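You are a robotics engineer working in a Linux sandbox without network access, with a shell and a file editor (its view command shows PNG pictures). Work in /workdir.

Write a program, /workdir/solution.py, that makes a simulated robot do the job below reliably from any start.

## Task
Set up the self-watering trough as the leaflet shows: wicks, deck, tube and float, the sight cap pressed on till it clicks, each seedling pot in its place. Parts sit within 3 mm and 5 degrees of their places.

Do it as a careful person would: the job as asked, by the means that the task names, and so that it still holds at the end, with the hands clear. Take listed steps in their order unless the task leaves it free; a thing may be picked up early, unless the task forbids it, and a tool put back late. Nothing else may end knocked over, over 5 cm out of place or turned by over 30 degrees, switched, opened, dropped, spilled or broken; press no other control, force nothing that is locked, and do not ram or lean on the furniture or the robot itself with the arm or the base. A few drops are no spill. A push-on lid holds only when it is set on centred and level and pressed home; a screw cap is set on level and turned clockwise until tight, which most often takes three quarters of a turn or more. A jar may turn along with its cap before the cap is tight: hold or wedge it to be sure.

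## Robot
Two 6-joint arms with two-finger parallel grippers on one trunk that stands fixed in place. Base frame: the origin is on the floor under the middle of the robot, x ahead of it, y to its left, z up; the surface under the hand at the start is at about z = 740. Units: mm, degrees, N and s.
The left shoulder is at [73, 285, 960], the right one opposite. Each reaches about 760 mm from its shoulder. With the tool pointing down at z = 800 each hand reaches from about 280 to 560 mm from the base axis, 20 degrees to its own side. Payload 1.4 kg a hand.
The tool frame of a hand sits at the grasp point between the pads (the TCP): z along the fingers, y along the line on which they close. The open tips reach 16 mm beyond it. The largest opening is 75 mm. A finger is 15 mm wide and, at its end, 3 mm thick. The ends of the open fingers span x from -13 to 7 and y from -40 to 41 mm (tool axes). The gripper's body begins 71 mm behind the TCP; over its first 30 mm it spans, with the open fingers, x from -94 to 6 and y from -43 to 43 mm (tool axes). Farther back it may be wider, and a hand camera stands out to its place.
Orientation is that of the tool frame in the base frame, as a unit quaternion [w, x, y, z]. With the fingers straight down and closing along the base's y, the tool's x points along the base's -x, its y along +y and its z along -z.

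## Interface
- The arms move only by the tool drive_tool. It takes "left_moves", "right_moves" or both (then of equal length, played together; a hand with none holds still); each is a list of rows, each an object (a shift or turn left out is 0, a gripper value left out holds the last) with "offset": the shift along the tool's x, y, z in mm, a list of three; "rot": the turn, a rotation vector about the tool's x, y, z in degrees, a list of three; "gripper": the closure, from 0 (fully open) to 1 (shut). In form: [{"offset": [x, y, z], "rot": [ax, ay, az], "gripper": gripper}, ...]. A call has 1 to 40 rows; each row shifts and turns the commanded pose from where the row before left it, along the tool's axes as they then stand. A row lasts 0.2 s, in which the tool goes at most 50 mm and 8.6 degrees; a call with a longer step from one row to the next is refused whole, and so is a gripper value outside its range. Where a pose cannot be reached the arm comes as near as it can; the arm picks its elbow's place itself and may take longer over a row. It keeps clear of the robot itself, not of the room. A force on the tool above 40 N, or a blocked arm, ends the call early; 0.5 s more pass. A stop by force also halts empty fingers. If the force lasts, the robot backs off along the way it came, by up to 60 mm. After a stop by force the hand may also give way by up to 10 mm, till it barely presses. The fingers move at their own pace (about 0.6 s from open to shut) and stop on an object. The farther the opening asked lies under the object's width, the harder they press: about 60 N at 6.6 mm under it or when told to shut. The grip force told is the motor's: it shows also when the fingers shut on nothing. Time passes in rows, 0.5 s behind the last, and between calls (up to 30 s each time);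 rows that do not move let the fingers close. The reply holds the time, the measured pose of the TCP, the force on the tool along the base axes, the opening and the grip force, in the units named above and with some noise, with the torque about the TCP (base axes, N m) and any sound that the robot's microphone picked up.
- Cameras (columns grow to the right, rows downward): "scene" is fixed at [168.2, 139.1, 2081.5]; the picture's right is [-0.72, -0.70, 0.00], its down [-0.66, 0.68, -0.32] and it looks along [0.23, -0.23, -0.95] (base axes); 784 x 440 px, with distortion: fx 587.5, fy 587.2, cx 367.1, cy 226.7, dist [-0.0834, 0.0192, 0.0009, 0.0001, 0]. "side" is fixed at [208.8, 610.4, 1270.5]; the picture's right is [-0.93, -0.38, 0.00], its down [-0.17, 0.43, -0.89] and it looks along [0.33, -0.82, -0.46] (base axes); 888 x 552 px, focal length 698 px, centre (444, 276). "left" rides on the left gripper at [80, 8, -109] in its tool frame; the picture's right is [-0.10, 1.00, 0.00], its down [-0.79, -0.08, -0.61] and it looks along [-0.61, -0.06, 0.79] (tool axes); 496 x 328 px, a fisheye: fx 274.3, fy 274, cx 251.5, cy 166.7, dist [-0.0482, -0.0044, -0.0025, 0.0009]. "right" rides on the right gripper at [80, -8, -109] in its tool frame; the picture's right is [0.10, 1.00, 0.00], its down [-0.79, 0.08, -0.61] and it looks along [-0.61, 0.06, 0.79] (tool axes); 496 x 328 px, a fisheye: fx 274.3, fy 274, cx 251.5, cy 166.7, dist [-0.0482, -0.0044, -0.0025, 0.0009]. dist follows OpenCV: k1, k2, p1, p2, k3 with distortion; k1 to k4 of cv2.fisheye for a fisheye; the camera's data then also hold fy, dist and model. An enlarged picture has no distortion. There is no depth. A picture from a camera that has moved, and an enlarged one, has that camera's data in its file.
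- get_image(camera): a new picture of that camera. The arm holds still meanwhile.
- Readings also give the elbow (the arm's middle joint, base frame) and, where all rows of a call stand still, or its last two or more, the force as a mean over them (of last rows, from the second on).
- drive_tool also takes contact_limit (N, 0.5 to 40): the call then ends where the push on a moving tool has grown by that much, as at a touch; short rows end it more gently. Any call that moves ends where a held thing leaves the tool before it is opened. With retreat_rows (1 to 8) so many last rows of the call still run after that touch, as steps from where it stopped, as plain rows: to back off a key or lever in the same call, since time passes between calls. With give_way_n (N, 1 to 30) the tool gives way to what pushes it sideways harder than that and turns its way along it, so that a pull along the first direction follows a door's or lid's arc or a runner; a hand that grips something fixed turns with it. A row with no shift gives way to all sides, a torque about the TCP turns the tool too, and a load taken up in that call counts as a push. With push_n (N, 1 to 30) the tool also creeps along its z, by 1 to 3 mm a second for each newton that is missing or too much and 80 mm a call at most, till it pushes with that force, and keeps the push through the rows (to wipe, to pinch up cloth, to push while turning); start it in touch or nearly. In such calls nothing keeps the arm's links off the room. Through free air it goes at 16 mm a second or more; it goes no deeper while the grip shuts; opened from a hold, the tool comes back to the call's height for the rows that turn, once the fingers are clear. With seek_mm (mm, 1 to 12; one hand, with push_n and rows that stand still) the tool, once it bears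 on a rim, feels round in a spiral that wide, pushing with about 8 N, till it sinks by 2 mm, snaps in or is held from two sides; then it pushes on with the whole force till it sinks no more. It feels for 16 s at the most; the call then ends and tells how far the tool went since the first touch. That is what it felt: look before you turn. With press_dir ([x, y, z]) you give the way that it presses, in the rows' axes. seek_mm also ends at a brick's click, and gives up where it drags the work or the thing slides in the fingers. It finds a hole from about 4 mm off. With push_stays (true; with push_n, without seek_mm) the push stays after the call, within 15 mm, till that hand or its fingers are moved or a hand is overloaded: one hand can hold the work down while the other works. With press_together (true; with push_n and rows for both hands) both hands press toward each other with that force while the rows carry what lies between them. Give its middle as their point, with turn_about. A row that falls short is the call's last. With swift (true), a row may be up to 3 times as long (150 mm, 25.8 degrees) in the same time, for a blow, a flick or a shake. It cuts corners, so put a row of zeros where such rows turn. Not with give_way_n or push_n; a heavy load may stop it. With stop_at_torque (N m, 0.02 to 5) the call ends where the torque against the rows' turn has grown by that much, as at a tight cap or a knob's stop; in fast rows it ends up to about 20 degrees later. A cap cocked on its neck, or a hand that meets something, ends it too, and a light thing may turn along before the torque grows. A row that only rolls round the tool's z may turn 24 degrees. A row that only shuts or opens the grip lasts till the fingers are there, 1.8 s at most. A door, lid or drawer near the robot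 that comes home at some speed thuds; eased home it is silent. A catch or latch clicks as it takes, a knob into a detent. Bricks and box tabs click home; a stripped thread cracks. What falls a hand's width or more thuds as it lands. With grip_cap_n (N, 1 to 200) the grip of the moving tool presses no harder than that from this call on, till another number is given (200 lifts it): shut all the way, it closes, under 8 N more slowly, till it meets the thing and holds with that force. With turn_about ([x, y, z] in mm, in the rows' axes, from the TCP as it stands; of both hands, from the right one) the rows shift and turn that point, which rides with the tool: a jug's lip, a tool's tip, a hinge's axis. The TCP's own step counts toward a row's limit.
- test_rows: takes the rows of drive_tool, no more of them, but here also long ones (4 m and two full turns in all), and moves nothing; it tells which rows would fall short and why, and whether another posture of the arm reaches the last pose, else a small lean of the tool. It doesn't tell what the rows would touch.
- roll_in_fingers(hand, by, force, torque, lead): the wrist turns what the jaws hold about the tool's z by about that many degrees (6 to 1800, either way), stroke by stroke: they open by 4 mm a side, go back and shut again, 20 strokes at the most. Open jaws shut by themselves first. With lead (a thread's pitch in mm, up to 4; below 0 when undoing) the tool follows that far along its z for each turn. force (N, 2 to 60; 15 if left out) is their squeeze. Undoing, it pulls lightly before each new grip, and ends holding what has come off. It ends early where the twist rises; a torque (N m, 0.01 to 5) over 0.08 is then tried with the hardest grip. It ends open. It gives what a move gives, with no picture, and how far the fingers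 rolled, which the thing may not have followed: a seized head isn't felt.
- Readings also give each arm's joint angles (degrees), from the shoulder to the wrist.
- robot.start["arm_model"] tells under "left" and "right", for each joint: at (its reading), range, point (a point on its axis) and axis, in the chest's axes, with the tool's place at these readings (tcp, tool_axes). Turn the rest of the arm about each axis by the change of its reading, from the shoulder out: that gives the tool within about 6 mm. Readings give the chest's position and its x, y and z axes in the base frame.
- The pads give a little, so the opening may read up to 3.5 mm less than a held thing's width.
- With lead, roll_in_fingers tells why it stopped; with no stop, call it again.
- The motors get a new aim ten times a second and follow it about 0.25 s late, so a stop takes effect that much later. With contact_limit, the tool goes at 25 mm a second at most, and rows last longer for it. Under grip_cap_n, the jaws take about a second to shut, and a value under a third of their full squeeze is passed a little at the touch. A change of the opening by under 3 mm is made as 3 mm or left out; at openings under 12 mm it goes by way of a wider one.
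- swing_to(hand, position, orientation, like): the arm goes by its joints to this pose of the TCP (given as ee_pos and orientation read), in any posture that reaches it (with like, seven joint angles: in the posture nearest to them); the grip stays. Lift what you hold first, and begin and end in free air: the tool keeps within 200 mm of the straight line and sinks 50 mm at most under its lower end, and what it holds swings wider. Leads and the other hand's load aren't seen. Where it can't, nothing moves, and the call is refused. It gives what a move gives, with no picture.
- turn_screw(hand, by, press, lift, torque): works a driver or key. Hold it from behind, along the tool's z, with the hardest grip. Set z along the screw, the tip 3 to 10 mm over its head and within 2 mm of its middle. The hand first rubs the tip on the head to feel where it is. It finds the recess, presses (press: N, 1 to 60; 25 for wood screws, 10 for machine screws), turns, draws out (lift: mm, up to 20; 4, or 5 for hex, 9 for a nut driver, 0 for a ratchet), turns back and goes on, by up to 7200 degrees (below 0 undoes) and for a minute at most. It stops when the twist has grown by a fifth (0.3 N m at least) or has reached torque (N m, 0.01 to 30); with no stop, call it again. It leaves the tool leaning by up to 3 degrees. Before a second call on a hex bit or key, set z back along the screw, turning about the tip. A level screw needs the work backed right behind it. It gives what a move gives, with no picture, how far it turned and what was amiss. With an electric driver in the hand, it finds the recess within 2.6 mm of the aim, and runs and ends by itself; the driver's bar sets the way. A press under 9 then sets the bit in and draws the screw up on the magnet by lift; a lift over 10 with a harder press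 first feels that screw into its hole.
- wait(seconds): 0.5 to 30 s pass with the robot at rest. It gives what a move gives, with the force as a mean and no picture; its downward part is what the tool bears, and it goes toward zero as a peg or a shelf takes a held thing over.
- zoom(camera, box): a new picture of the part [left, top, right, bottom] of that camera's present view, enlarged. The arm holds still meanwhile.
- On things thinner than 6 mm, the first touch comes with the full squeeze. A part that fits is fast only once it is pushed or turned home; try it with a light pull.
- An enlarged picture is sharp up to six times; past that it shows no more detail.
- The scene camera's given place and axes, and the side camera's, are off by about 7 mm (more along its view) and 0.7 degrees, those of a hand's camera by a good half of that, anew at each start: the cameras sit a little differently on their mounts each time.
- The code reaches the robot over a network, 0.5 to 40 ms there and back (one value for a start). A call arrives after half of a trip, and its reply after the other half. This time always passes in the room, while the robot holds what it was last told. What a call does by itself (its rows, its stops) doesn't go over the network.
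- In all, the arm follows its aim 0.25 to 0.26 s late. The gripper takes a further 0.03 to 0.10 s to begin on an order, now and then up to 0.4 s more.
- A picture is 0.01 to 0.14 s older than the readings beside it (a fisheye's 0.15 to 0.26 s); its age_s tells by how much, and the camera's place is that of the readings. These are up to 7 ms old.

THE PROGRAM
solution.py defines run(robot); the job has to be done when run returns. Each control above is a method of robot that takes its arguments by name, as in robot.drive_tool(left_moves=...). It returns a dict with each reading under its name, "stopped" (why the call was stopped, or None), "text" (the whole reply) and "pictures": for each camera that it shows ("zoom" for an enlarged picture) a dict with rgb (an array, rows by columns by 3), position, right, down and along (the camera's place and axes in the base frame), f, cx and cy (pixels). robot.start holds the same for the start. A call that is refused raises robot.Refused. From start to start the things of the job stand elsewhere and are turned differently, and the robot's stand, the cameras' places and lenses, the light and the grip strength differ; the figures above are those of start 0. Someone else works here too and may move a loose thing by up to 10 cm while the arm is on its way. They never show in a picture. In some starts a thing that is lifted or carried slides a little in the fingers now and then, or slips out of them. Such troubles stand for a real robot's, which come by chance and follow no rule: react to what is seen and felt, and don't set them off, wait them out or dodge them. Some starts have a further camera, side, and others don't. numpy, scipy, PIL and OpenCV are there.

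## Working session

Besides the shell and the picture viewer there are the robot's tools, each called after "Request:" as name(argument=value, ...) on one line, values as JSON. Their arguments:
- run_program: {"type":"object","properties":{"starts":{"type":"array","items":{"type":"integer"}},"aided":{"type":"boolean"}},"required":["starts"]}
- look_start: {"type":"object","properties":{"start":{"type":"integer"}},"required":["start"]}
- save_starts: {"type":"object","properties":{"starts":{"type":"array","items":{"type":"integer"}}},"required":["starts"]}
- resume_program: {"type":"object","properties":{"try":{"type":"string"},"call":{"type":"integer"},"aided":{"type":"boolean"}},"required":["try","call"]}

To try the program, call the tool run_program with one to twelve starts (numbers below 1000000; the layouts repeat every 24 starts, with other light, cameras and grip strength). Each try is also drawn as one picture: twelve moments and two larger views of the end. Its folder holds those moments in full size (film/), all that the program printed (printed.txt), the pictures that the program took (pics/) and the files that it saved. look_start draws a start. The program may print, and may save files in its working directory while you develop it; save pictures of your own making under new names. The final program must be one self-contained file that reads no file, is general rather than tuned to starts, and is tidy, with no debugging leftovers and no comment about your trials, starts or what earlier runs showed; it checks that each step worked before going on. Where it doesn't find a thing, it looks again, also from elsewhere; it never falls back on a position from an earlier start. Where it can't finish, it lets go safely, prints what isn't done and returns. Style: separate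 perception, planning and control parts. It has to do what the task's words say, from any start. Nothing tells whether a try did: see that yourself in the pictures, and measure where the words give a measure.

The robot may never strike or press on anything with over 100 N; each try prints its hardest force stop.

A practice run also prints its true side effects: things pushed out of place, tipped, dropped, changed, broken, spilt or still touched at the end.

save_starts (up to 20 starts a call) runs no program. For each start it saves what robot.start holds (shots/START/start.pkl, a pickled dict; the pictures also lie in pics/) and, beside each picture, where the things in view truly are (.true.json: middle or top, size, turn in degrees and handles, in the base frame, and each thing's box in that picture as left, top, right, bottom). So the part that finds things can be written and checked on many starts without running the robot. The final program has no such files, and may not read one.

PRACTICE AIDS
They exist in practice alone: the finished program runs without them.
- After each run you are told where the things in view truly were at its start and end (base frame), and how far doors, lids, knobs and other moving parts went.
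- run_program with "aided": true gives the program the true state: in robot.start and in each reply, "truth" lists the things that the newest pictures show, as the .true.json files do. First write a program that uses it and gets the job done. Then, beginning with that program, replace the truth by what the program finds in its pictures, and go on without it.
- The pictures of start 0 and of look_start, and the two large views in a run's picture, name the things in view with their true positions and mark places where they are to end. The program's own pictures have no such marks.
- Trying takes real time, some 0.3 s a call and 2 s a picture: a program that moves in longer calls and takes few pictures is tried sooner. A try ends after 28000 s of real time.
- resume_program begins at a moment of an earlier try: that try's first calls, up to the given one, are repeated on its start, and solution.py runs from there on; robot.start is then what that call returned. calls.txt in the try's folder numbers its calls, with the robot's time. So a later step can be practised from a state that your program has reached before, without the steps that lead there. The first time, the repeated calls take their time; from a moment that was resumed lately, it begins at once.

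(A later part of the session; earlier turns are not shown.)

```bash
cd /workdir; sed -n 328,388p runs/052_start317162/out.txt | cut -c1-200; echo ------; head -50 runs/054*/out.txt | cut -c1-200
```

```text
   take c298 -> None gap 25.8 slip [-0.67  0.   -0.39  0.    0.08  0.22]
CHECKPOINT 298 advance
    settle 0 left [-1.3  -0.77 -0.34] 0.5 F [-0.9  0.6 -0.1]
  m117 c300 sight cap/held True n103 found 0.94 score 0.76 sur 1 d [ 0.34 -0.24  0.67] lean 0.3 at [637. -66. 847.]
insert [c300 590s] az -30 tilt 60 at [630. -62. 880.] drop 0 gap 25.8
  m118 c301 deck/seated True n135 found 0.81 score 0.63 sur 3 d [ 1.34 -4.72  5.01] lean 1.1 at [ 621. -165.  791.]
    settle 2 left [ 0.27  0.3  -0.06] 0.2 F [-4.2  3.  -0.1]
  m119 c304 deck/seated True n24 found 1.00 score 0.86 sur 0 d [1.01 0.84 0.62] lean 0.0 at [ 622. -165.  791.]
  m120 c304 tube/seated True n41 found 0.85 score 0.59 sur 2 d [ 0.35 -0.62 -0.6 ] lean 0.2 at [635. -67. 748.]
  m121 c304 sight cap/held True n103 found 0.92 score 0.74 sur 0 d [ 0.09 -0.08  0.  ] lean 0.1 at [635. -68. 839.]
   look_in c304 -> None rel [ 0.08 -0.55 28.4 ] off 0.52 lean 0.2
   lower c305 -> True to 20 w0 rel [ 0.91 -0.97 22.45] off 1.29 lean 0.3 F [-0.2  0.3 -0.2]
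    settle 2 left [0.25 0.17 1.78] 0.2 F [-0.8  0.9 -0.3]
  m122 c308 deck/seated True n23 found 1.00 score 0.85 sur 1 d [ 0.97 -1.24  2.74] lean 0.5 at [ 622. -165.  791.]
  m123 c308 tube/seated True n22 found 0.91 score 0.61 sur 1 d [ 0.65 -0.73 -0.34] lean 0.2 at [635. -67. 748.]
  m124 c308 sight cap/held True n89 found 0.92 score 0.75 sur 1 d [ 0.2  -0.1   0.02] lean 0.3 at [636. -64. 820.]
   look_in c308 -> None rel [0.96 3.51 9.74] off 3.64 lean 14.9
    settle 1 left [ 0.27 -0.51  0.84] 0.3 F [ 0.9  0.2 -0.6]
  m125 c310 deck/seated True n23 found 1.00 score 0.84 sur 1 d [ 0.41 -0.42  1.4 ] lean 0.2 at [ 622. -165.  791.]
  m126 c310 tube/seated True n25 found 1.00 score 0.68 sur 0 d [0.08 0.02 0.05] lean 0.1 at [635. -67. 748.]
  m127 c310 sight cap/held True n90 found 0.96 score 0.78 sur 0 d [ 0.13 -0.07  0.01] lean 0.2 at [637. -64. 821.]
   look_in c310 -> None rel [ 2.11  3.71 11.39] off 4.26 lean 14.8
   bear c312 -> None load [-0.35 -0.61 -0.  ] miss [ 0.61 -2.55  3.42] turn [ 0.47 -0.37  0.01] F [-0.7  0.8  0.8]
   bear c313 -> None load [-0.15 -0.26 -3.  ] miss [ 2.83 -3.2   7.43] turn [-0.17 -1.08 -0.26] F [-0.2  0.7  4. ]
  m128 c314 deck/seated True n16 found 1.00 score 0.84 sur 0 d [-1.01 -1.2   0.26] lean 0.1 at [ 622. -165.  791.]
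  m- c314 tube/seated None
  m129 c314 sight cap/held True n74 found 0.92 score 0.77 sur 0 d [ 0.13 -0.04  0.05] lean 0.2 at [639. -70. 819.]
   look_in c314 -> None rel [ 4.31 -2.89  8.76] off 5.18 lean 1.2
    settle 3 left [-1.05  1.22 -4.41] 0.4 F [ 1.9 -1.2 -0.3]
  m130 c319 deck/seated True n24 found 1.00 score 0.81 sur 2 d [1.87 0.74 3.08] lean 0.4 at [ 622. -165.  791.]
  m131 c319 tube/seated True n41 found 0.88 score 0.58 sur 10 d [ 0.13 -0.72 -0.53] lean 0.2 at [635. -67. 748.]
  m132 c319 sight cap/held True n101 found 0.93 score 0.73 sur 0 d [-0.05  0.1  -0.02] lean 0.1 at [638. -66. 826.]
   look_in c319 -> None rel [ 2.64  1.44 15.57] off 2.99 lean 14.8
    settle 1 left [-0.41  0.08 -0.36] 0.2 F [ 0.5 -0.5 -1.3]
  m133 c321 deck/seated True n16 found 1.00 score 0.78 sur 3 d [0.95 1.42 0.28] lean 0.3 at [ 622. -165.  791.]
  m134 c321 tube/seated True n38 found 0.92 score 0.64 sur 3 d [-0.02 -0.39 -0.32] lean 0.0 at [635. -67. 748.]
  m135 c321 sight cap/held True n93 found 0.91 score 0.73 sur 0 d [ 0.01  0.02 -0.01] lean 0.0 at [638. -65. 823.]
   look_in c321 -> None rel [ 2.63  2.76 13.36] off 3.79 lean 15.1
   bear c323 -> None load [-0.35 -0.61 -0.  ] miss [-0.55 -2.32  2.36] turn [ 0.65 -0.07 -0.2 ] F [ 0.3 -0.4 -0.3]
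   bear c324 -> None load [-0.15 -0.26 -3.  ] miss [-1.45 -0.88 -0.6 ] turn [ 0.24  0.53 -0.33] F [-2.   0.4  3.5]
  m136 c325 deck/seated True n14 found 1.00 score 0.84 sur 0 d [-0.8  -0.8   0.09] lean 0.0 at [ 622. -165.  791.]
  m- c325 tube/seated None
  m137 c325 sight cap/held True n93 found 0.95 score 0.75 sur 0 d [ 0.19 -0.15  0.02] lean 0.3 at [635. -68. 811.]
   look_in c325 -> None rel [-0.27 -0.93  0.87] off 0.97 lean 0.5
   TEXT 326 ['heard: snap']
   bear c326 -> None load [0. 0. 0.] miss [0.79 0.29 1.69] turn [-0.08  0.12 -0.23] F [-2.3  1.5 -0.2]
  m138 c327 deck/seated False n11 found 1.00 score 0.82 sur 3 d [2.1  1.09 1.76] lean 0.2 at [ 622. -165.  791.]
  m- c327 tube/seated None
  m139 c327 sight cap/held True n68 found 0.99 score 0.83 sur 0 d [ 0.07 -0.03  0.06] lean 0.2 at [637. -67. 812.]
   look_in c327 -> None rel [2.21 0.25 2.22] off 2.22 lean 0.2
release [c327 668s] F [-2.3  1.5 -0.2]
    settle 0 left [-0.55  0.45 -0.35] 0.2 F [0.3 0.  0. ]
  m140 c331 deck/seated True n48 found 0.98 score 0.82 sur 0 d [1.11 0.   1.8 ] lean 0.3 at [ 622. -165.  791.]
  m- c331 tube/seated None
  m141 c331 sight cap/seated True n107 found 0.88 score 0.63 sur 0 d [ 0.06 -0.01  0.17] lean 0.0 at [635. -67. 810.]
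   sits c331 -> True sight cap rel [ 0.09 -0.03  0.12] off 0.09 lean 0.0
CHECKPOINT 331 advance
approach [c331 674s] yellow pot right az -10 tilt 29 at [ 610. -430.  792.] -> az 50 tilt 29 at [ 613. -208.  822.] seat
    settle 0 left [ 3.13 -1.42  3.82] 0.9 F [-2.2  0.6  0.3]
  m142 c334 yellow pot/loose True n145 found 0.86 score 0.59 sur 0 d [ 0.27 -0.72  0.09] lean 0.4 at [ 615. -431.  740.]
take [c334 684s] yellow pot right az -10 tilt 29 at [ 610. -430.  792.] w 50 play 7.0
------
    settle 0 left [-1.7  -0.96  0.68] 0.3 F [ 0.7 -0.2 -0.4]
  m1 c300 sight cap/held True n106 found 0.89 score 0.71 sur 5 d [ 0.88 -0.93 -1.85] lean 0.6 at [638. -67. 844.]
  m2 c301 deck/seated True n137 found 0.83 score 0.66 sur 3 d [ 1.14 -4.64  5.02] lean 1.2 at [ 621. -165.  791.]
    settle 3 left [15.52 -9.37 -2.02] 2.2 F [ 3.9 -2.   1.2]
  m3 c305 deck/seated True n34 found 1.00 score 0.83 sur 1 d [ 1.41 -0.24  1.94] lean 0.5 at [ 621. -165.  791.]
  m- c305 tube/seated None
  m4 c305 sight cap/held True n95 found 0.92 score 0.69 sur 2 d [ 0.37 -0.23 -0.06] lean 0.6 at [623. -60. 824.]
   look_in c305 -> None rel [-11.77   7.02  14.02] off 13.71 lean 13.0
    settle 3 left [15.68 -9.58 -0.66] 2.1 F [ 1.3 -1.8  0.1]
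  m5 c309 deck/seated True n32 found 0.97 score 0.81 sur 2 d [ 1.05 -0.22  1.44] lean 0.4 at [ 621. -165.  791.]
  m- c309 tube/seated None
  m6 c309 sight cap/held True n93 found 0.91 score 0.69 sur 0 d [ 0.23 -0.14  0.  ] lean 0.4 at [623. -59. 823.]
   look_in c309 -> None rel [-11.44   7.82  12.97] off 13.86 lean 13.0
   bear c311 -> None load [-0.61  0.35 -0.  ] miss [-11.07   8.07   3.36] turn [-0.01 -1.2  -0.06] F [-0.2  0.7  1. ]
   bear c312 -> None load [-0.26  0.15 -3.  ] miss [-0.05 -0.53  5.86] turn [-0.05  1.21 -0.39] F [-1.2  0.1  5. ]
  m7 c313 deck/seated True n22 found 1.00 score 0.84 sur 1 d [0.76 0.95 0.42] lean 0.2 at [ 621. -165.  791.]
  m- c313 tube/seated None
  m8 c313 sight cap/held True n85 found 0.89 score 0.73 sur 0 d [ 0.16 -0.1   0.06] lean 0.3 at [634. -68. 818.]
   look_in c313 -> None rel [-0.18 -1.21  7.24] off 1.20 lean 1.2
## old 3 1 False along 0.4 side -1.1 up -0.8 Fz 5.0
  m9 c315 deck/seated True n102 found 0.99 score 0.83 sur 3 d [2.71 0.88 3.37] lean 0.4 at [ 621. -165.  791.]
    settle 3 left [16.33 -9.96  1.12] 1.6 F [-1.4  2.6 -0.5]
  m10 c319 deck/seated True n35 found 0.97 score 0.81 sur 1 d [-0.24 -0.59  0.25] lean 0.2 at [ 621. -164.  791.]
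  m- c319 tube/seated None
  m11 c319 sight cap/held True n94 found 0.93 score 0.70 sur 0 d [ 0.09 -0.01  0.02] lean 0.3 at [623. -58. 822.]
   look_in c319 -> None rel [-11.62   8.74  12.13] off 14.55 lean 13.4
    settle 3 left [ 15.09 -11.09   0.81] 1.7 F [ 1.4 -1.5 -0.1]
  m12 c323 deck/seated True n27 found 1.00 score 0.85 sur 0 d [0.76 0.61 0.05] lean 0.1 at [ 621. -164.  791.]
  m- c323 tube/seated None
  m13 c323 sight cap/held True n92 found 0.93 score 0.70 sur 0 d [ 0.11 -0.02 -0.02] lean 0.2 at [623. -58. 823.]
   look_in c323 -> None rel [-11.33   8.42  12.65] off 14.12 lean 13.4
   bear c325 -> None load [-0.6   0.35 -1.  ] miss [-10.31   5.39   4.89] turn [ 0.13 -2.06  0.21] F [0.4 0.  1.7]
   bear c326 -> None load [-0.26  0.15 -3.  ] miss [-0.77 -2.27  5.53] turn [0.19 1.12 0.04] F [-1.3  1.1  6.1]
  m14 c327 deck/seated True n20 found 1.00 score 0.85 sur 0 d [-0.14  0.47 -0.16] lean 0.3 at [ 621. -164.  791.]
  m- c327 tube/seated None
  m15 c327 sight cap/held True n81 found 0.91 score 0.74 sur 0 d [ 0.17 -0.05 -0.  ] lean 0.2 at [634. -69. 818.]
   look_in c327 -> None rel [-0.03 -1.9   7.25] off 1.88 lean 0.9
## wig2 3 1 False along 0.9 side -1.7 up -0.8 Fz 6.1
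  m16 c329 deck/seated True n100 found 0.99 score 0.79 sur 2 d [ 1.72 -1.74  1.66] lean 0.4 at [ 622. -165.  791.]
    settle 3 left [ 17.45 -11.11  -0.84] 1.6 F [ 2.4 -1.1 -0.9]
  m17 c333 deck/seated True n32 found 0.97 score 0.78 sur 6 d [-0.28  3.48  1.15] lean 0.3 at [ 622. -165.  791.]
  m- c333 tube/seated None
  m18 c333 sight cap/held True n92 found 0.95 score 0.71 sur 0 d [ 0.25 -0.09 -0.05] lean 0.4 at [623. -62. 823.]
   look_in c333 -> None rel [-11.73   4.8   13.04] off 12.67 lean 13.0
    settle 3 left [ 16.45 -11.66   1.51] 2.3 F [ 2.3 -0.9 -0.3]
  m19 c337 deck/seated True n26 found 1.00 score 0.85 sur 0 d [ 0.7   0.79 -0.15] lean 0.1 at [ 622. -165.  791.]
  m- c337 tube/seated None
  m20 c337 sight cap/held True n93 found 0.92 score 0.69 sur 0 d [ 0.06 -0.04 -0.07] lean 0.1 at [623. -59. 823.]
   look_in c337 -> None rel [-11.17   7.7   12.26] off 13.57 lean 12.8
   bear c339 -> None load [-0.6   0.36 -0.  ] miss [-9.1   5.63  3.25] turn [-0.01 -1.66  0.07] F [-1.   0.9  1. ]
```

```bash
cd /workdir; python3 - <<'E'
s=open('dev/x_hook.py').read()
s=s.replace("    way=direction(ahead+(0 if thing.kind is CAP else 180)); clear","""    ways = [direction(ahead + turn) for turn in (0, 180, 90, -90)]
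    poses = np.array([H.leaning(hand, seat, way, way, 0, gate, 15) for way in ways])
    way = ways[np.argmin(hold_costs(H.planner.room(), hand.arm, poses, hand.gap, 5) + (0, 1, 3, 3))]
    clear""")
s=s.replace("PLAN=((3,1),(4.5,0),(2,0.5),(3,1),(4.5,0),(6,-1),(3,1))","PLAN=((3,1),(4.5,0),(2,0.5),(3,1),(4.5,0),(3,1))")
open('dev/x_hook.py','w').write(s)
E
python3 dev/build.py dev/log.py runs/052_start317162/ck298 dev/x_hook.py; head -8 dev/x_hook.py
```

```text
def trial(H,hand,seat,gate,variant,out,over):
    thing, ahead = hand.held, heading(hand.pose[:3, 2] - hand.pose[:3, 0])
    ways = [direction(ahead + turn) for turn in (0, 180, 90, -90)]
    poses = np.array([H.leaning(hand, seat, way, way, 0, gate, 15) for way in ways])
    way = ways[np.argmin(hold_costs(H.planner.room(), hand.arm, poses, hand.gap, 5) + (0, 1, 3, 3))]
    clear = way if thing.kind is CAP else -way; side=np.cross(UP,way)
    at, foot = functools.partial(H.leaning, hand, seat, way, clear), thing.local[:3, 3]
    for _ in range(2):
```

Request:
resume_program(try="052_start317162", call=298)

```text
start 317162: the program ran to its end; ended at 623 s after 152 calls; force stops 0; side effects: wt dome is still touched; picture: runs/055_start317162/film.png
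truly, at the start (base frame, mm): watering trough middle [622.0, -163.0, 771.0], turned 82.0 degrees; clay wick middle [383.0, -256.0, 758.0], turned -21.0 degrees; clay wick middle [524.0, 191.0, 758.0], turned -82.0 degrees; clay wick middle [465.0, -14.0, 758.0], turned -134.0 degrees; pot deck middle [559.0, 102.0, 754.0], turned -7.0 degrees; level tube middle [454.0, -383.0, 775.0], turned 130.0 degrees; level float middle [363.0, -127.0, 789.0], turned -110.0 degrees; pink seedling pot middle [458.0, -299.0, 787.0], turned 131.0 degrees; yellow seedling pot middle [613.0, -428.0, 787.0], turned 59.0 degrees; blue seedling pot middle [503.0, -97.0, 787.0], turned -47.0 degrees; sight cap middle [509.0, -186.0, 755.0], turned 5.0 degrees; parts block middle [378.0, -86.0, 748.0], turned -110.0 degrees; address label middle [513.0, 390.0, 815.0], turned -90.0 degrees; label feeder middle [539.0, 390.0, 777.0], turned -90.0 degrees; filter screen middle [488.0, -565.0, 757.0], turned -90.0 degrees; valve wheel middle [398.0, -615.0, 753.0], turned -90.0 degrees
truly, at the end (base frame, mm): watering trough middle [622.0, -163.0, 771.0], turned 82.0 degrees; clay wick middle [608.0, -260.0, 766.0], turned -32.0 degrees; clay wick middle [627.0, -123.0, 766.0], turned -154.0 degrees; clay wick middle [616.0, -203.0, 766.0], turned -154.0 degrees; pot deck middle [622.0, -163.0, 804.0], turned 82.0 degrees; level tube middle [635.0, -65.0, 783.0], turned -168.0 degrees; level float middle [636.0, -65.0, 792.0], turned -131.0 degrees; pink seedling pot middle [458.0, -299.0, 787.0], turned 131.0 degrees; yellow seedling pot middle [613.0, -428.0, 787.0], turned 59.0 degrees; blue seedling pot middle [503.0, -97.0, 787.0], turned -47.0 degrees; sight cap middle [638.0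, -67.0, 851.0], turned 163.0 degrees; trough leaflet middle [850.0, -104.0, 873.0], turned -99.0 degrees; parts block middle [378.0, -86.0, 748.0], turned -110.0 degrees; valve wheel middle [398.0, -615.0, 753.0], turned -90.0 degrees; pressure gauge middle [408.0, -700.0, 755.0], turned -65.0 degrees; stock orchid middle [899.0, 266.0, 858.0], turned -80.0 degrees
```

```bash
cd /workdir; grep "##" runs/055*/out.txt
```

```text
## old 3 1 True along -2.1 side -1.0 up -7.1 Fz 4.3
## wig2 3 1 True along -2.9 side -0.6 up -7.6 Fz 4.5
## old 4.5 0 False along -5.7 side -3.3 up 0.0 Fz 3.6
## wig2 4.5 0 True along -2.8 side -0.2 up -8.2 Fz 3.3
## old 2 0.5 True along -3.1 side -0.4 up -8.4 Fz 3.1
## wig2 2 0.5 False along -0.0 side -4.7 up 0.1 Fz 5.1
## old 3 1 False along -0.7 side -5.7 up 0.1 Fz 5.5
## wig2 3 1 True along -1.6 side -1.6 up -7.4 Fz 4.3
## old 4.5 0 True along -1.2 side -1.4 up -7.2 Fz 4.0
## wig2 4.5 0 True along -1.1 side -1.6 up -7.1 Fz 4.6
## old 3 1 False along -1.9 side -4.3 up -0.2 Fz 4.0
## wig2 3 1 True along -0.6 side 2.1 up -7.2 Fz 3.3
```

```bash
cd /workdir/dev; cat > e_tmp.py <<'E'
from ed import *
between('i_handle', '    def hook(self, hand, seat, gate):', '    def press(self, hand, seat):', '''    def hook(self, hand, seat, gate):
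        """Works a part through a snug opening.

        Leaning, it is rubbed from side to side over the rim till its low edge catches, and is righted against that.
        """
        thing, ahead = hand.held, heading(hand.pose[:3, 2] - hand.pose[:3, 0])
        ways = [direction(ahead + turn) for turn in (0, 180, 90, -90)]
        poses = np.array([self.leaning(hand, seat, way, way, 0, gate, 15) for way in ways])
        way = ways[np.argmin(hold_costs(self.planner.room(), hand.arm, poses, hand.gap, 5) + (0, 1, 3, 3))]
        clear = way if thing.kind is CAP else -way      # the cap goes round its rim, the tube inside
        at, foot = functools.partial(self.leaning, hand, seat, way, clear), thing.local[:3, 3]
        side, against = np.cross(UP, way), -0.7 * clear - UP
        for out, over in ((3, 1), (4.5, 0), (2, 0.5), (6, -1)):
            for _ in range(2):
                hand.settle(at(out, gate + 6, 15), 0.8, 3, foot)
                self.look_in(hand, seat)
            hand.go(at(out, gate + over, 15), step=3, touching=True)
            rubs = ((out, 1, 0, 0.5), (out - 1, 1, 2.5, 1), (out - 2, 1.5, -2.5, 1), (0, 2, 2, 1), (-1, 2, -1.5, 1))
            hand.bear([(shifted(at(off, gate - depth, 15), aside * side), -push * UP) for off, depth, aside, push in rubs]
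                      + [(at(-2, gate - 2, 15), against)], foot)
            hand.bear([(at(-2, gate - 3, 10), against), (at(-2, gate - 4, 5), against - UP),
                       (at(-1, gate - 6, 0), -0.3 * clear - 3 * UP)], foot)
            self.look_in(hand, seat)
            if seat.height(thing) < gate - 3 and seat.offset(thing) < 7 and seat.lean(thing) < 6:
                return
            hand.go(shifted(hand.pose, (gate + 7 - seat.height(thing)) * UP))
        raise Trouble(f"the {thing.kind.name} doesn't go in")

''')
E
cat ed.py; 
```

```text
def sub(p,a,b):
    p='/workdir/src/'+p.replace('src/',''); s=open(p).read(); assert s.count(a)==1,(p,a,s.count(a)); open(p,'w').write(s.replace(a,b))
def between(p,a,b,new):
    p='/workdir/src/'+p.replace('src/',''); s=open(p).read(); i=s.index(a); j=s.index(b,i) if b else len(s); open(p,'w').write(s[:i]+new+s[j:])
```

```bash
cd /workdir/dev; sed -i "s/between('i_handle'/between('i_handle.py'/; s/rubs = ((out, 1, 0, 0.5)/rubs = ((out, 1, 0, 0.5)/; s/\[(shifted(at(off, gate - depth, 15), aside \* side), -push \* UP) for off, depth, aside, push in rubs\]/[(shifted(at(off, gate - down, 15), aside * side), -push * UP) for off, down, aside, push in rubs]/" e_tmp.py; python3 e_tmp.py; cd ..; python3 dev/build.py; python3 dev/lint.py; sed -n '/def hook/,/def press/p' src/i_handle.py; python3 dev/build.py dev/log.py
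```

```text
2561 lines; longest 120 triple blanks 0
    def hook(self, hand, seat, gate):
        """Works a part through a snug opening.

        Leaning, it is rubbed from side to side over the rim till its low edge catches, and is righted against that.
        """
        thing, ahead = hand.held, heading(hand.pose[:3, 2] - hand.pose[:3, 0])
        ways = [direction(ahead + turn) for turn in (0, 180, 90, -90)]
        poses = np.array([self.leaning(hand, seat, way, way, 0, gate, 15) for way in ways])
        way = ways[np.argmin(hold_costs(self.planner.room(), hand.arm, poses, hand.gap, 5) + (0, 1, 3, 3))]
        clear = way if thing.kind is CAP else -way      # the cap goes round its rim, the tube inside
        at, foot = functools.partial(self.leaning, hand, seat, way, clear), thing.local[:3, 3]
        side, against = np.cross(UP, way), -0.7 * clear - UP
        for out, over in ((3, 1), (4.5, 0), (2, 0.5), (6, -1)):
            for _ in range(2):
                hand.settle(at(out, gate + 6, 15), 0.8, 3, foot)
                self.look_in(hand, seat)
            hand.go(at(out, gate + over, 15), step=3, touching=True)
            rubs = ((out, 1, 0, 0.5), (out - 1, 1, 2.5, 1), (out - 2, 1.5, -2.5, 1), (0, 2, 2, 1), (-1, 2, -1.5, 1))
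            hand.bear([(shifted(at(off, gate - down, 15), aside * side), -push * UP) for off, down, aside, push in rubs]
                      + [(at(-2, gate - 2, 15), against)], foot)
            hand.bear([(at(-2, gate - 3, 10), against), (at(-2, gate - 4, 5), against - UP),
                       (at(-1, gate - 6, 0), -0.3 * clear - 3 * UP)], foot)
            self.look_in(hand, seat)
            if seat.height(thing) < gate - 3 and seat.offset(thing) < 7 and seat.lean(thing) < 6:
                return
            hand.go(shifted(hand.pose, (gate + 7 - seat.height(thing)) * UP))
        raise Trouble(f"the {thing.kind.name} doesn't go in")

    def press(self, hand, seat):
```

Request:
run_program(starts=[690759,938745,849771,122421,159439,335910])

```text
start 690759: the program ran to its end; ended at 607 s after 396 calls; force stops 0; side effects: none; picture: runs/056_start690759/film.png
truly, at the start (base frame, mm): watering trough middle [574.0, -131.0, 771.0], turned -95.0 degrees; clay wick middle [489.0, -196.0, 758.0], turned -80.0 degrees; clay wick middle [350.0, -158.0, 758.0], turned -115.0 degrees; clay wick middle [492.0, -10.0, 758.0], turned -89.0 degrees; pot deck middle [482.0, 161.0, 754.0], turned 156.0 degrees; level tube middle [448.0, -330.0, 775.0], turned -167.0 degrees; level float middle [408.0, -113.0, 789.0], turned -90.0 degrees; pink seedling pot middle [362.0, -277.0, 787.0], turned 146.0 degrees; yellow seedling pot middle [480.0, -66.0, 787.0], turned 87.0 degrees; blue seedling pot middle [462.0, -449.0, 787.0], turned -115.0 degrees; sight cap middle [561.0, -322.0, 755.0], turned -67.0 degrees; parts block middle [408.0, -70.0, 748.0], turned -90.0 degrees; filter screen middle [488.0, -515.0, 757.0], turned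 -90.0 degrees; valve wheel middle [398.0, -565.0, 753.0], turned -90.0 degrees
truly, at the end (base frame, mm): watering trough middle [574.0, -131.0, 771.0], turned -95.0 degrees; clay wick middle [570.0, -170.0, 766.0], turned -81.0 degrees; clay wick middle [577.0, -91.0, 766.0], turned -125.0 degrees; clay wick middle [582.0, -34.0, 766.0], turned -64.0 degrees; pot deck middle [573.0, -130.0, 804.0], turned -95.0 degrees; level tube middle [566.0, -228.0, 783.0], turned -150.0 degrees; level float middle [566.0, -228.0, 792.0], turned -110.0 degrees; pink seedling pot middle [582.0, -34.0, 812.0], turned 156.0 degrees; yellow seedling pot middle [576.0, -91.0, 812.0], turned 107.0 degrees; blue seedling pot middle [569.0, -169.0, 812.0], turned -37.0 degrees; sight cap middle [566.0, -228.0, 835.0], turned -156.0 degrees; valve wheel middle [398.0, -565.0, 753.0], turned -90.0 degrees; pressure gauge middle [408.0, -650.0, 755.0], turned -65.0 degrees; plant carton right bottom flap middle [386.0, 635.0, 744.0], turned to -0.0 degrees (shut 90.0, open 0.0); plant carton back bottom flap middle [382.0, 670.0, 751.0], turned to 0.0 degrees (shut 90.0, open 0.0)
truly, parts that move: plant carton back bottom flap turns from 90 (shut) to 0 (open) degrees: 0 at the start, 0 to 0 on the way, 0 at the end; plant carton right bottom flap turns from 90 (shut) to 0 (open) degrees: -0 at the start, -0 to -0 on the way, -0 at the end; plant carton right wall turns from 90 (shut) to 0 (open) degrees: 2 at the start, 2 to 2 on the way, 2 at the end
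Trouble: the wick doesn't go in
Trouble: the sight cap isn't where it was
The trough is set up.

start 938745: the program ran to its end; ended at 533 s after 340 calls; force stops 0; side effects: none; picture: runs/056_start938745/film.png
truly, at the start (base frame, mm): watering trough middle [468.0, -188.0, 771.0], turned 78.0 degrees; clay wick middle [348.0, -364.0, 758.0], turned 121.0 degrees; clay wick middle [492.0, 11.0, 758.0], turned -14.0 degrees; clay wick middle [567.0, -169.0, 758.0], turned -166.0 degrees; pot deck middle [502.0, 156.0, 754.0], turned -28.0 degrees; level tube middle [357.0, -265.0, 775.0], turned 88.0 degrees; level float middle [358.0, -163.0, 789.0], turned -90.0 degrees; pink seedling pot middle [502.0, -495.0, 787.0], turned 125.0 degrees; yellow seedling pot middle [613.0, -284.0, 787.0], turned 21.0 degrees; blue seedling pot middle [348.0, -446.0, 787.0], turned 154.0 degrees; sight cap middle [625.0, -155.0, 755.0], turned -97.0 degrees; parts block middle [358.0, -120.0, 748.0], turned -90.0 degrees; address label middle [463.0, 390.0, 815.0], turned -90.0 degrees; label feeder middle [489.0, 390.0, 777.0], turned -90.0 degrees; filter screen middle [438.0, -565.0, 757.0], turned -90.0 degrees
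truly, at the end (base frame, mm): watering trough middle [468.0, -188.0, 771.0], turned 78.0 degrees; clay wick middle [476.0, -149.0, 766.0], turned 152.0 degrees; clay wick middle [447.0, -283.0, 766.0], turned -54.0 degrees; clay wick middle [459.0, -228.0, 766.0], turned -165.0 degrees; pot deck middle [467.0, -188.0, 804.0], turned 78.0 degrees; level tube middle [489.0, -92.0, 783.0], turned 106.0 degrees; level float middle [489.0, -92.0, 792.0], turned -92.0 degrees; pink seedling pot middle [447.0, -284.0, 812.0], turned 15.0 degrees; yellow seedling pot middle [459.0, -228.0, 812.0], turned 71.0 degrees; blue seedling pot middle [475.0, -150.0, 812.0], turned -127.0 degrees; sight cap middle [489.0, -92.0, 835.0], turned 122.0 degrees; plant carton back bottom flap middle [332.0, 620.0, 751.0], turned to 0.0 degrees (shut 90.0, open 0.0); plant carton right bottom flap middle [336.0, 585.0, 744.0], turned to -0.0 degrees (shut 90.0, open 0.0); valve wheel middle [348.0, -615.0, 753.0], turned -90.0 degrees; plant carton front bottom flap middle [332.0, 770.0, 742.0], turned to 0.0 degrees (shut 90.0, open 0.0); pressure gauge middle [358.0, -700.0, 755.0], turned -65.0 degrees
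truly, parts that move: plant carton back bottom flap turns from 90 (shut) to 0 (open) degrees: 0 at the start, 0 to 0 on the way, 0 at the end; plant carton right bottom flap turns from 90 (shut) to 0 (open) degrees: -0 at the start, -0 to -0 on the way, -0 at the end; plant carton right wall turns from 90 (shut) to 0 (open) degrees: 2 at the start, 2 to 2 on the way, 2 at the end; plant carton back wall turns from 90 (shut) to 0 (open) degrees: 178 at the start, 178 to 178 on the way, 178 at the end; plant carton front bottom flap turns from 90 (shut) to 0 (open) degrees: 0 at the start, 0 to 0 on the way, 0 at the end
The trough is set up.

start 849771: the program ran to its end; ended at 671 s after 462 calls; force stops 0; side effects: none; picture: runs/056_start849771/film.png
truly, at the start (base frame, mm): watering trough middle [536.0, -190.0, 771.0], turned -88.0 degrees; clay wick middle [386.0, -249.0, 758.0], turned -36.0 degrees; clay wick middle [439.0, -251.0, 758.0], turned -81.0 degrees; clay wick middle [422.0, -218.0, 758.0], turned -65.0 degrees; pot deck middle [559.0, 136.0, 754.0], turned 141.0 degrees; level tube middle [266.0, -261.0, 775.0], turned 39.0 degrees; level float middle [334.0, -137.0, 789.0], turned -82.0 degrees; pink seedling pot middle [502.0, -426.0, 787.0], turned -95.0 degrees; yellow seedling pot middle [419.0, -472.0, 787.0], turned 170.0 degrees; blue seedling pot middle [388.0, -312.0, 787.0], turned -120.0 degrees; sight cap middle [419.0, -150.0, 755.0], turned 22.0 degrees; parts block middle [329.0, -94.0, 748.0], turned -82.0 degrees; filter screen middle [438.0, -565.0, 757.0], turned -90.0 degrees; valve wheel middle [348.0, -615.0, 753.0], turned -90.0 degrees
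truly, at the end (base frame, mm): watering trough middle [536.0, -190.0, 771.0], turned -88.0 degrees; clay wick middle [532.0, -92.0, 766.0], turned -86.0 degrees; clay wick middle [534.0, -150.0, 766.0], turned -81.0 degrees; clay wick middle [538.0, -229.0, 766.0], turned -65.0 degrees; pot deck middle [536.0, -189.0, 804.0], turned -88.0 degrees; level tube middle [540.0, -288.0, 783.0], turned 21.0 degrees; level float middle [539.0, -287.0, 792.0], turned -124.0 degrees; pink seedling pot middle [531.0, -92.0, 812.0], turned -15.0 degrees; yellow seedling pot middle [534.0, -151.0, 812.0], turned -100.0 degrees; blue seedling pot middle [536.0, -230.0, 812.0], turned -50.0 degrees; sight cap middle [540.0, -288.0, 835.0], turned 156.0 degrees; valve wheel middle [348.0, -615.0, 753.0], turned -90.0 degrees; plant carton back bottom flap middle [332.0, 620.0, 751.0], turned to 0.0 degrees (shut 90.0, open 0.0); plant carton right bottom flap middle [336.0, 585.0, 744.0], turned to -0.0 degrees (shut 90.0, open 0.0); pressure gauge middle [358.0, -700.0, 755.0], turned -65.0 degrees; filter screen middle [438.0, -565.0, 757.0], turned -90.0 degrees
truly, parts that move: plant carton back bottom flap turns from 90 (shut) to 0 (open) degrees: 0 at the start, 0 to 0 on the way, 0 at the end; plant carton right bottom flap turns from 90 (shut) to 0 (open) degrees: -0 at the start, -0 to -0 on the way, -0 at the end; plant carton front bottom flap turns from 90 (shut) to 0 (open) degrees: 0 at the start, 0 to 0 on the way, 0 at the end
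Trouble: the sight cap doesn't go in
Trouble: the sight cap doesn't go in
The trough is set up.

start 122421: the program ran to its end; ended at 907 s after 644 calls; force stops 0; side effects: none; picture: runs/056_start122421/film.png
truly, at the start (base frame, mm): watering trough middle [588.0, -140.0, 771.0], turned -90.0 degrees; clay wick middle [478.0, -48.0, 758.0], turned 115.0 degrees; clay wick middle [326.0, -171.0, 758.0], turned -164.0 degrees; clay wick middle [573.0, -304.0, 758.0], turned 23.0 degrees; pot deck middle [499.0, 184.0, 754.0], turned 117.0 degrees; level tube middle [681.0, -329.0, 775.0], turned 58.0 degrees; level float middle [383.0, -123.0, 789.0], turned -98.0 degrees; pink seedling pot middle [491.0, -125.0, 787.0], turned 131.0 degrees; yellow seedling pot middle [411.0, -281.0, 787.0], turned 139.0 degrees; blue seedling pot middle [423.0, -519.0, 787.0], turned -42.0 degrees; sight cap middle [669.0, -257.0, 755.0], turned -118.0 degrees; parts block middle [389.0, -80.0, 748.0], turned -98.0 degrees; filter screen middle [488.0, -565.0, 757.0], turned -90.0 degrees
truly, at the end (base frame, mm): watering trough middle [588.0, -140.0, 771.0], turned -90.0 degrees; clay wick middle [588.0, -101.0, 766.0], turned 94.0 degrees; clay wick middle [588.0, -181.0, 766.0], turned 176.0 degrees; clay wick middle [588.0, -42.0, 766.0], turned -48.0 degrees; pot deck middle [589.0, -140.0, 804.0], turned -90.0 degrees; level tube middle [588.0, -238.0, 783.0], turned 75.0 degrees; level float middle [587.0, -238.0, 792.0], turned -139.0 degrees; pink seedling pot middle [491.0, -125.0, 787.0], turned 131.0 degrees; yellow seedling pot middle [411.0, -281.0, 787.0], turned 139.0 degrees; blue seedling pot middle [423.0, -519.0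, 787.0], turned -42.0 degrees; sight cap middle [373.0, -374.0, 755.0], turned 53.0 degrees; plant carton back bottom flap middle [382.0, 620.0, 751.0], turned to 0.0 degrees (shut 90.0, open 0.0); plant carton right bottom flap middle [386.0, 585.0, 744.0], turned to -0.0 degrees (shut 90.0, open 0.0); valve wheel middle [398.0, -615.0, 753.0], turned -90.0 degrees; pressure gauge middle [408.0, -700.0, 755.0], turned -65.0 degrees
truly, parts that move: plant carton back bottom flap turns from 90 (shut) to 0 (open) degrees: 0 at the start, 0 to 0 on the way, 0 at the end; plant carton right bottom flap turns from 90 (shut) to 0 (open) degrees: -0 at the start, -0 to -0 on the way, -0 at the end; plant carton right wall turns from 90 (shut) to 0 (open) degrees: 2 at the start, 2 to 2 on the way, 2 at the end
Trouble: the sight cap doesn't go in
Trouble: the sight cap doesn't go in
Trouble: the sight cap doesn't go in
Trouble: the sight cap doesn't go in
Trouble: the sight cap doesn't go in
Trouble: the sight cap doesn't go in
Not done: sight cap, yellow pot, pink pot, blue pot

start 159439: the program ran to its end; ended at 475 s after 316 calls; force stops 0; side effects: none; picture: runs/056_start159439/film.png
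truly, at the start (base frame, mm): watering trough middle [620.0, -133.0, 771.0], turned -96.0 degrees; clay wick middle [467.0, 6.0, 758.0], turned 174.0 degrees; clay wick middle [360.0, -171.0, 758.0], turned -123.0 degrees; clay wick middle [487.0, -177.0, 758.0], turned 102.0 degrees; pot deck middle [512.0, 136.0, 754.0], turned 3.0 degrees; level tube middle [473.0, -236.0, 775.0], turned 149.0 degrees; level float middle [408.0, -163.0, 789.0], turned -90.0 degrees; pink seedling pot middle [387.0, -337.0, 787.0], turned 141.0 degrees; yellow seedling pot middle [717.0, -419.0, 787.0], turned -102.0 degrees; blue seedling pot middle [489.0, -403.0, 787.0], turned -117.0 degrees; sight cap middle [484.0, -72.0, 755.0], turned 2.0 degrees; parts block middle [408.0, -120.0, 748.0], turned -90.0 degrees; address label middle [513.0, 390.0, 815.0], turned -90.0 degrees
truly, at the end (base frame, mm): watering trough middle [620.0, -133.0, 771.0], turned -96.0 degrees; clay wick middle [616.0, -172.0, 766.0], turned 134.0 degrees; clay wick middle [624.0, -93.0, 766.0], turned -144.0 degrees; clay wick middle [630.0, -35.0, 766.0], turned 102.0 degrees; pot deck middle [619.0, -133.0, 804.0], turned -96.0 degrees; level tube middle [611.0, -230.0, 783.0], turned 147.0 degrees; level float middle [611.0, -230.0, 792.0], turned -99.0 degrees; pink seedling pot middle [630.0, -35.0, 812.0], turned -158.0 degrees; yellow seedling pot middle [622.0, -94.0, 812.0], turned -32.0 degrees; blue seedling pot middle [616.0, -172.0, 812.0], turned -48.0 degrees; sight cap middle [611.0, -230.0, 835.0], turned 177.0 degrees; valve wheel middle [398.0, -615.0, 753.0], turned -90.0 degrees; plant carton back bottom flap middle [382.0, 620.0, 751.0], turned to 0.0 degrees (shut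 90.0, open 0.0); plant carton right bottom flap middle [386.0, 585.0, 744.0], turned to -0.0 degrees (shut 90.0, open 0.0); pressure gauge middle [408.0, -700.0, 755.0], turned -65.0 degrees
truly, parts that move: plant carton back bottom flap turns from 90 (shut) to 0 (open) degrees: 0 at the start, 0 to 0 on the way, 0 at the end; plant carton right bottom flap turns from 90 (shut) to 0 (open) degrees: -0 at the start, -0 to -0 on the way, -0 at the end
The trough is set up.

start 335910: the program ran to its end; ended at 563 s after 383 calls; force stops 0; side effects: none; picture: runs/056_start335910/film.png
truly, at the start (base frame, mm): watering trough middle [666.0, 240.0, 771.0], turned 103.0 degrees; clay wick middle [387.0, 462.0, 758.0], turned 103.0 degrees; clay wick middle [406.0, 417.0, 758.0], turned 111.0 degrees; clay wick middle [443.0, 173.0, 758.0], turned 122.0 degrees; pot deck middle [590.0, 607.0, 754.0], turned -140.0 degrees; level tube middle [466.0, 45.0, 775.0], turned 31.0 degrees; level float middle [471.0, 289.0, 789.0], turned -86.0 degrees; pink seedling pot middle [547.0, 237.0, 787.0], turned -89.0 degrees; yellow seedling pot middle [659.0, 7.0, 787.0], turned -138.0 degrees; blue seedling pot middle [389.0, 207.0, 787.0], turned -79.0 degrees; sight cap middle [538.0, 127.0, 755.0], turned -5.0 degrees; parts block middle [468.0, 331.0, 748.0], turned -86.0 degrees; valve wheel middle [448.0, -165.0, 753.0], turned -90.0 degrees; filter screen middle [538.0, -115.0, 757.0], turned -90.0 degrees; pressure gauge middle [458.0, -250.0, 755.0], turned -65.0 degrees; filter bowl middle [633.0, -130.0, 767.0], turned -90.0 degrees
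truly, at the end (base frame, mm): watering trough middle [666.0, 240.0, 771.0], turned 103.0 degrees; clay wick middle [675.0, 202.0, 766.0], turned 84.0 degrees; clay wick middle [656.0, 279.0, 766.0], turned 100.0 degrees; clay wick middle [689.0, 145.0, 766.0], turned 73.0 degrees; pot deck middle [667.0, 240.0, 804.0], turned 103.0 degrees; level tube middle [644.0, 335.0, 783.0], turned 62.0 degrees; level float middle [643.0, 335.0, 792.0], turned -80.0 degrees; pink seedling pot middle [691.0, 144.0, 812.0], turned -69.0 degrees; yellow seedling pot middle [676.0, 202.0, 812.0], turned -127.0 degrees; blue seedling pot middle [658.0, 279.0, 812.0], turned -49.0 degrees; sight cap middle [644.0, 335.0, 835.0], turned 166.0 degrees
Trouble: the pink pot may have been moved
The trough is set up.
```

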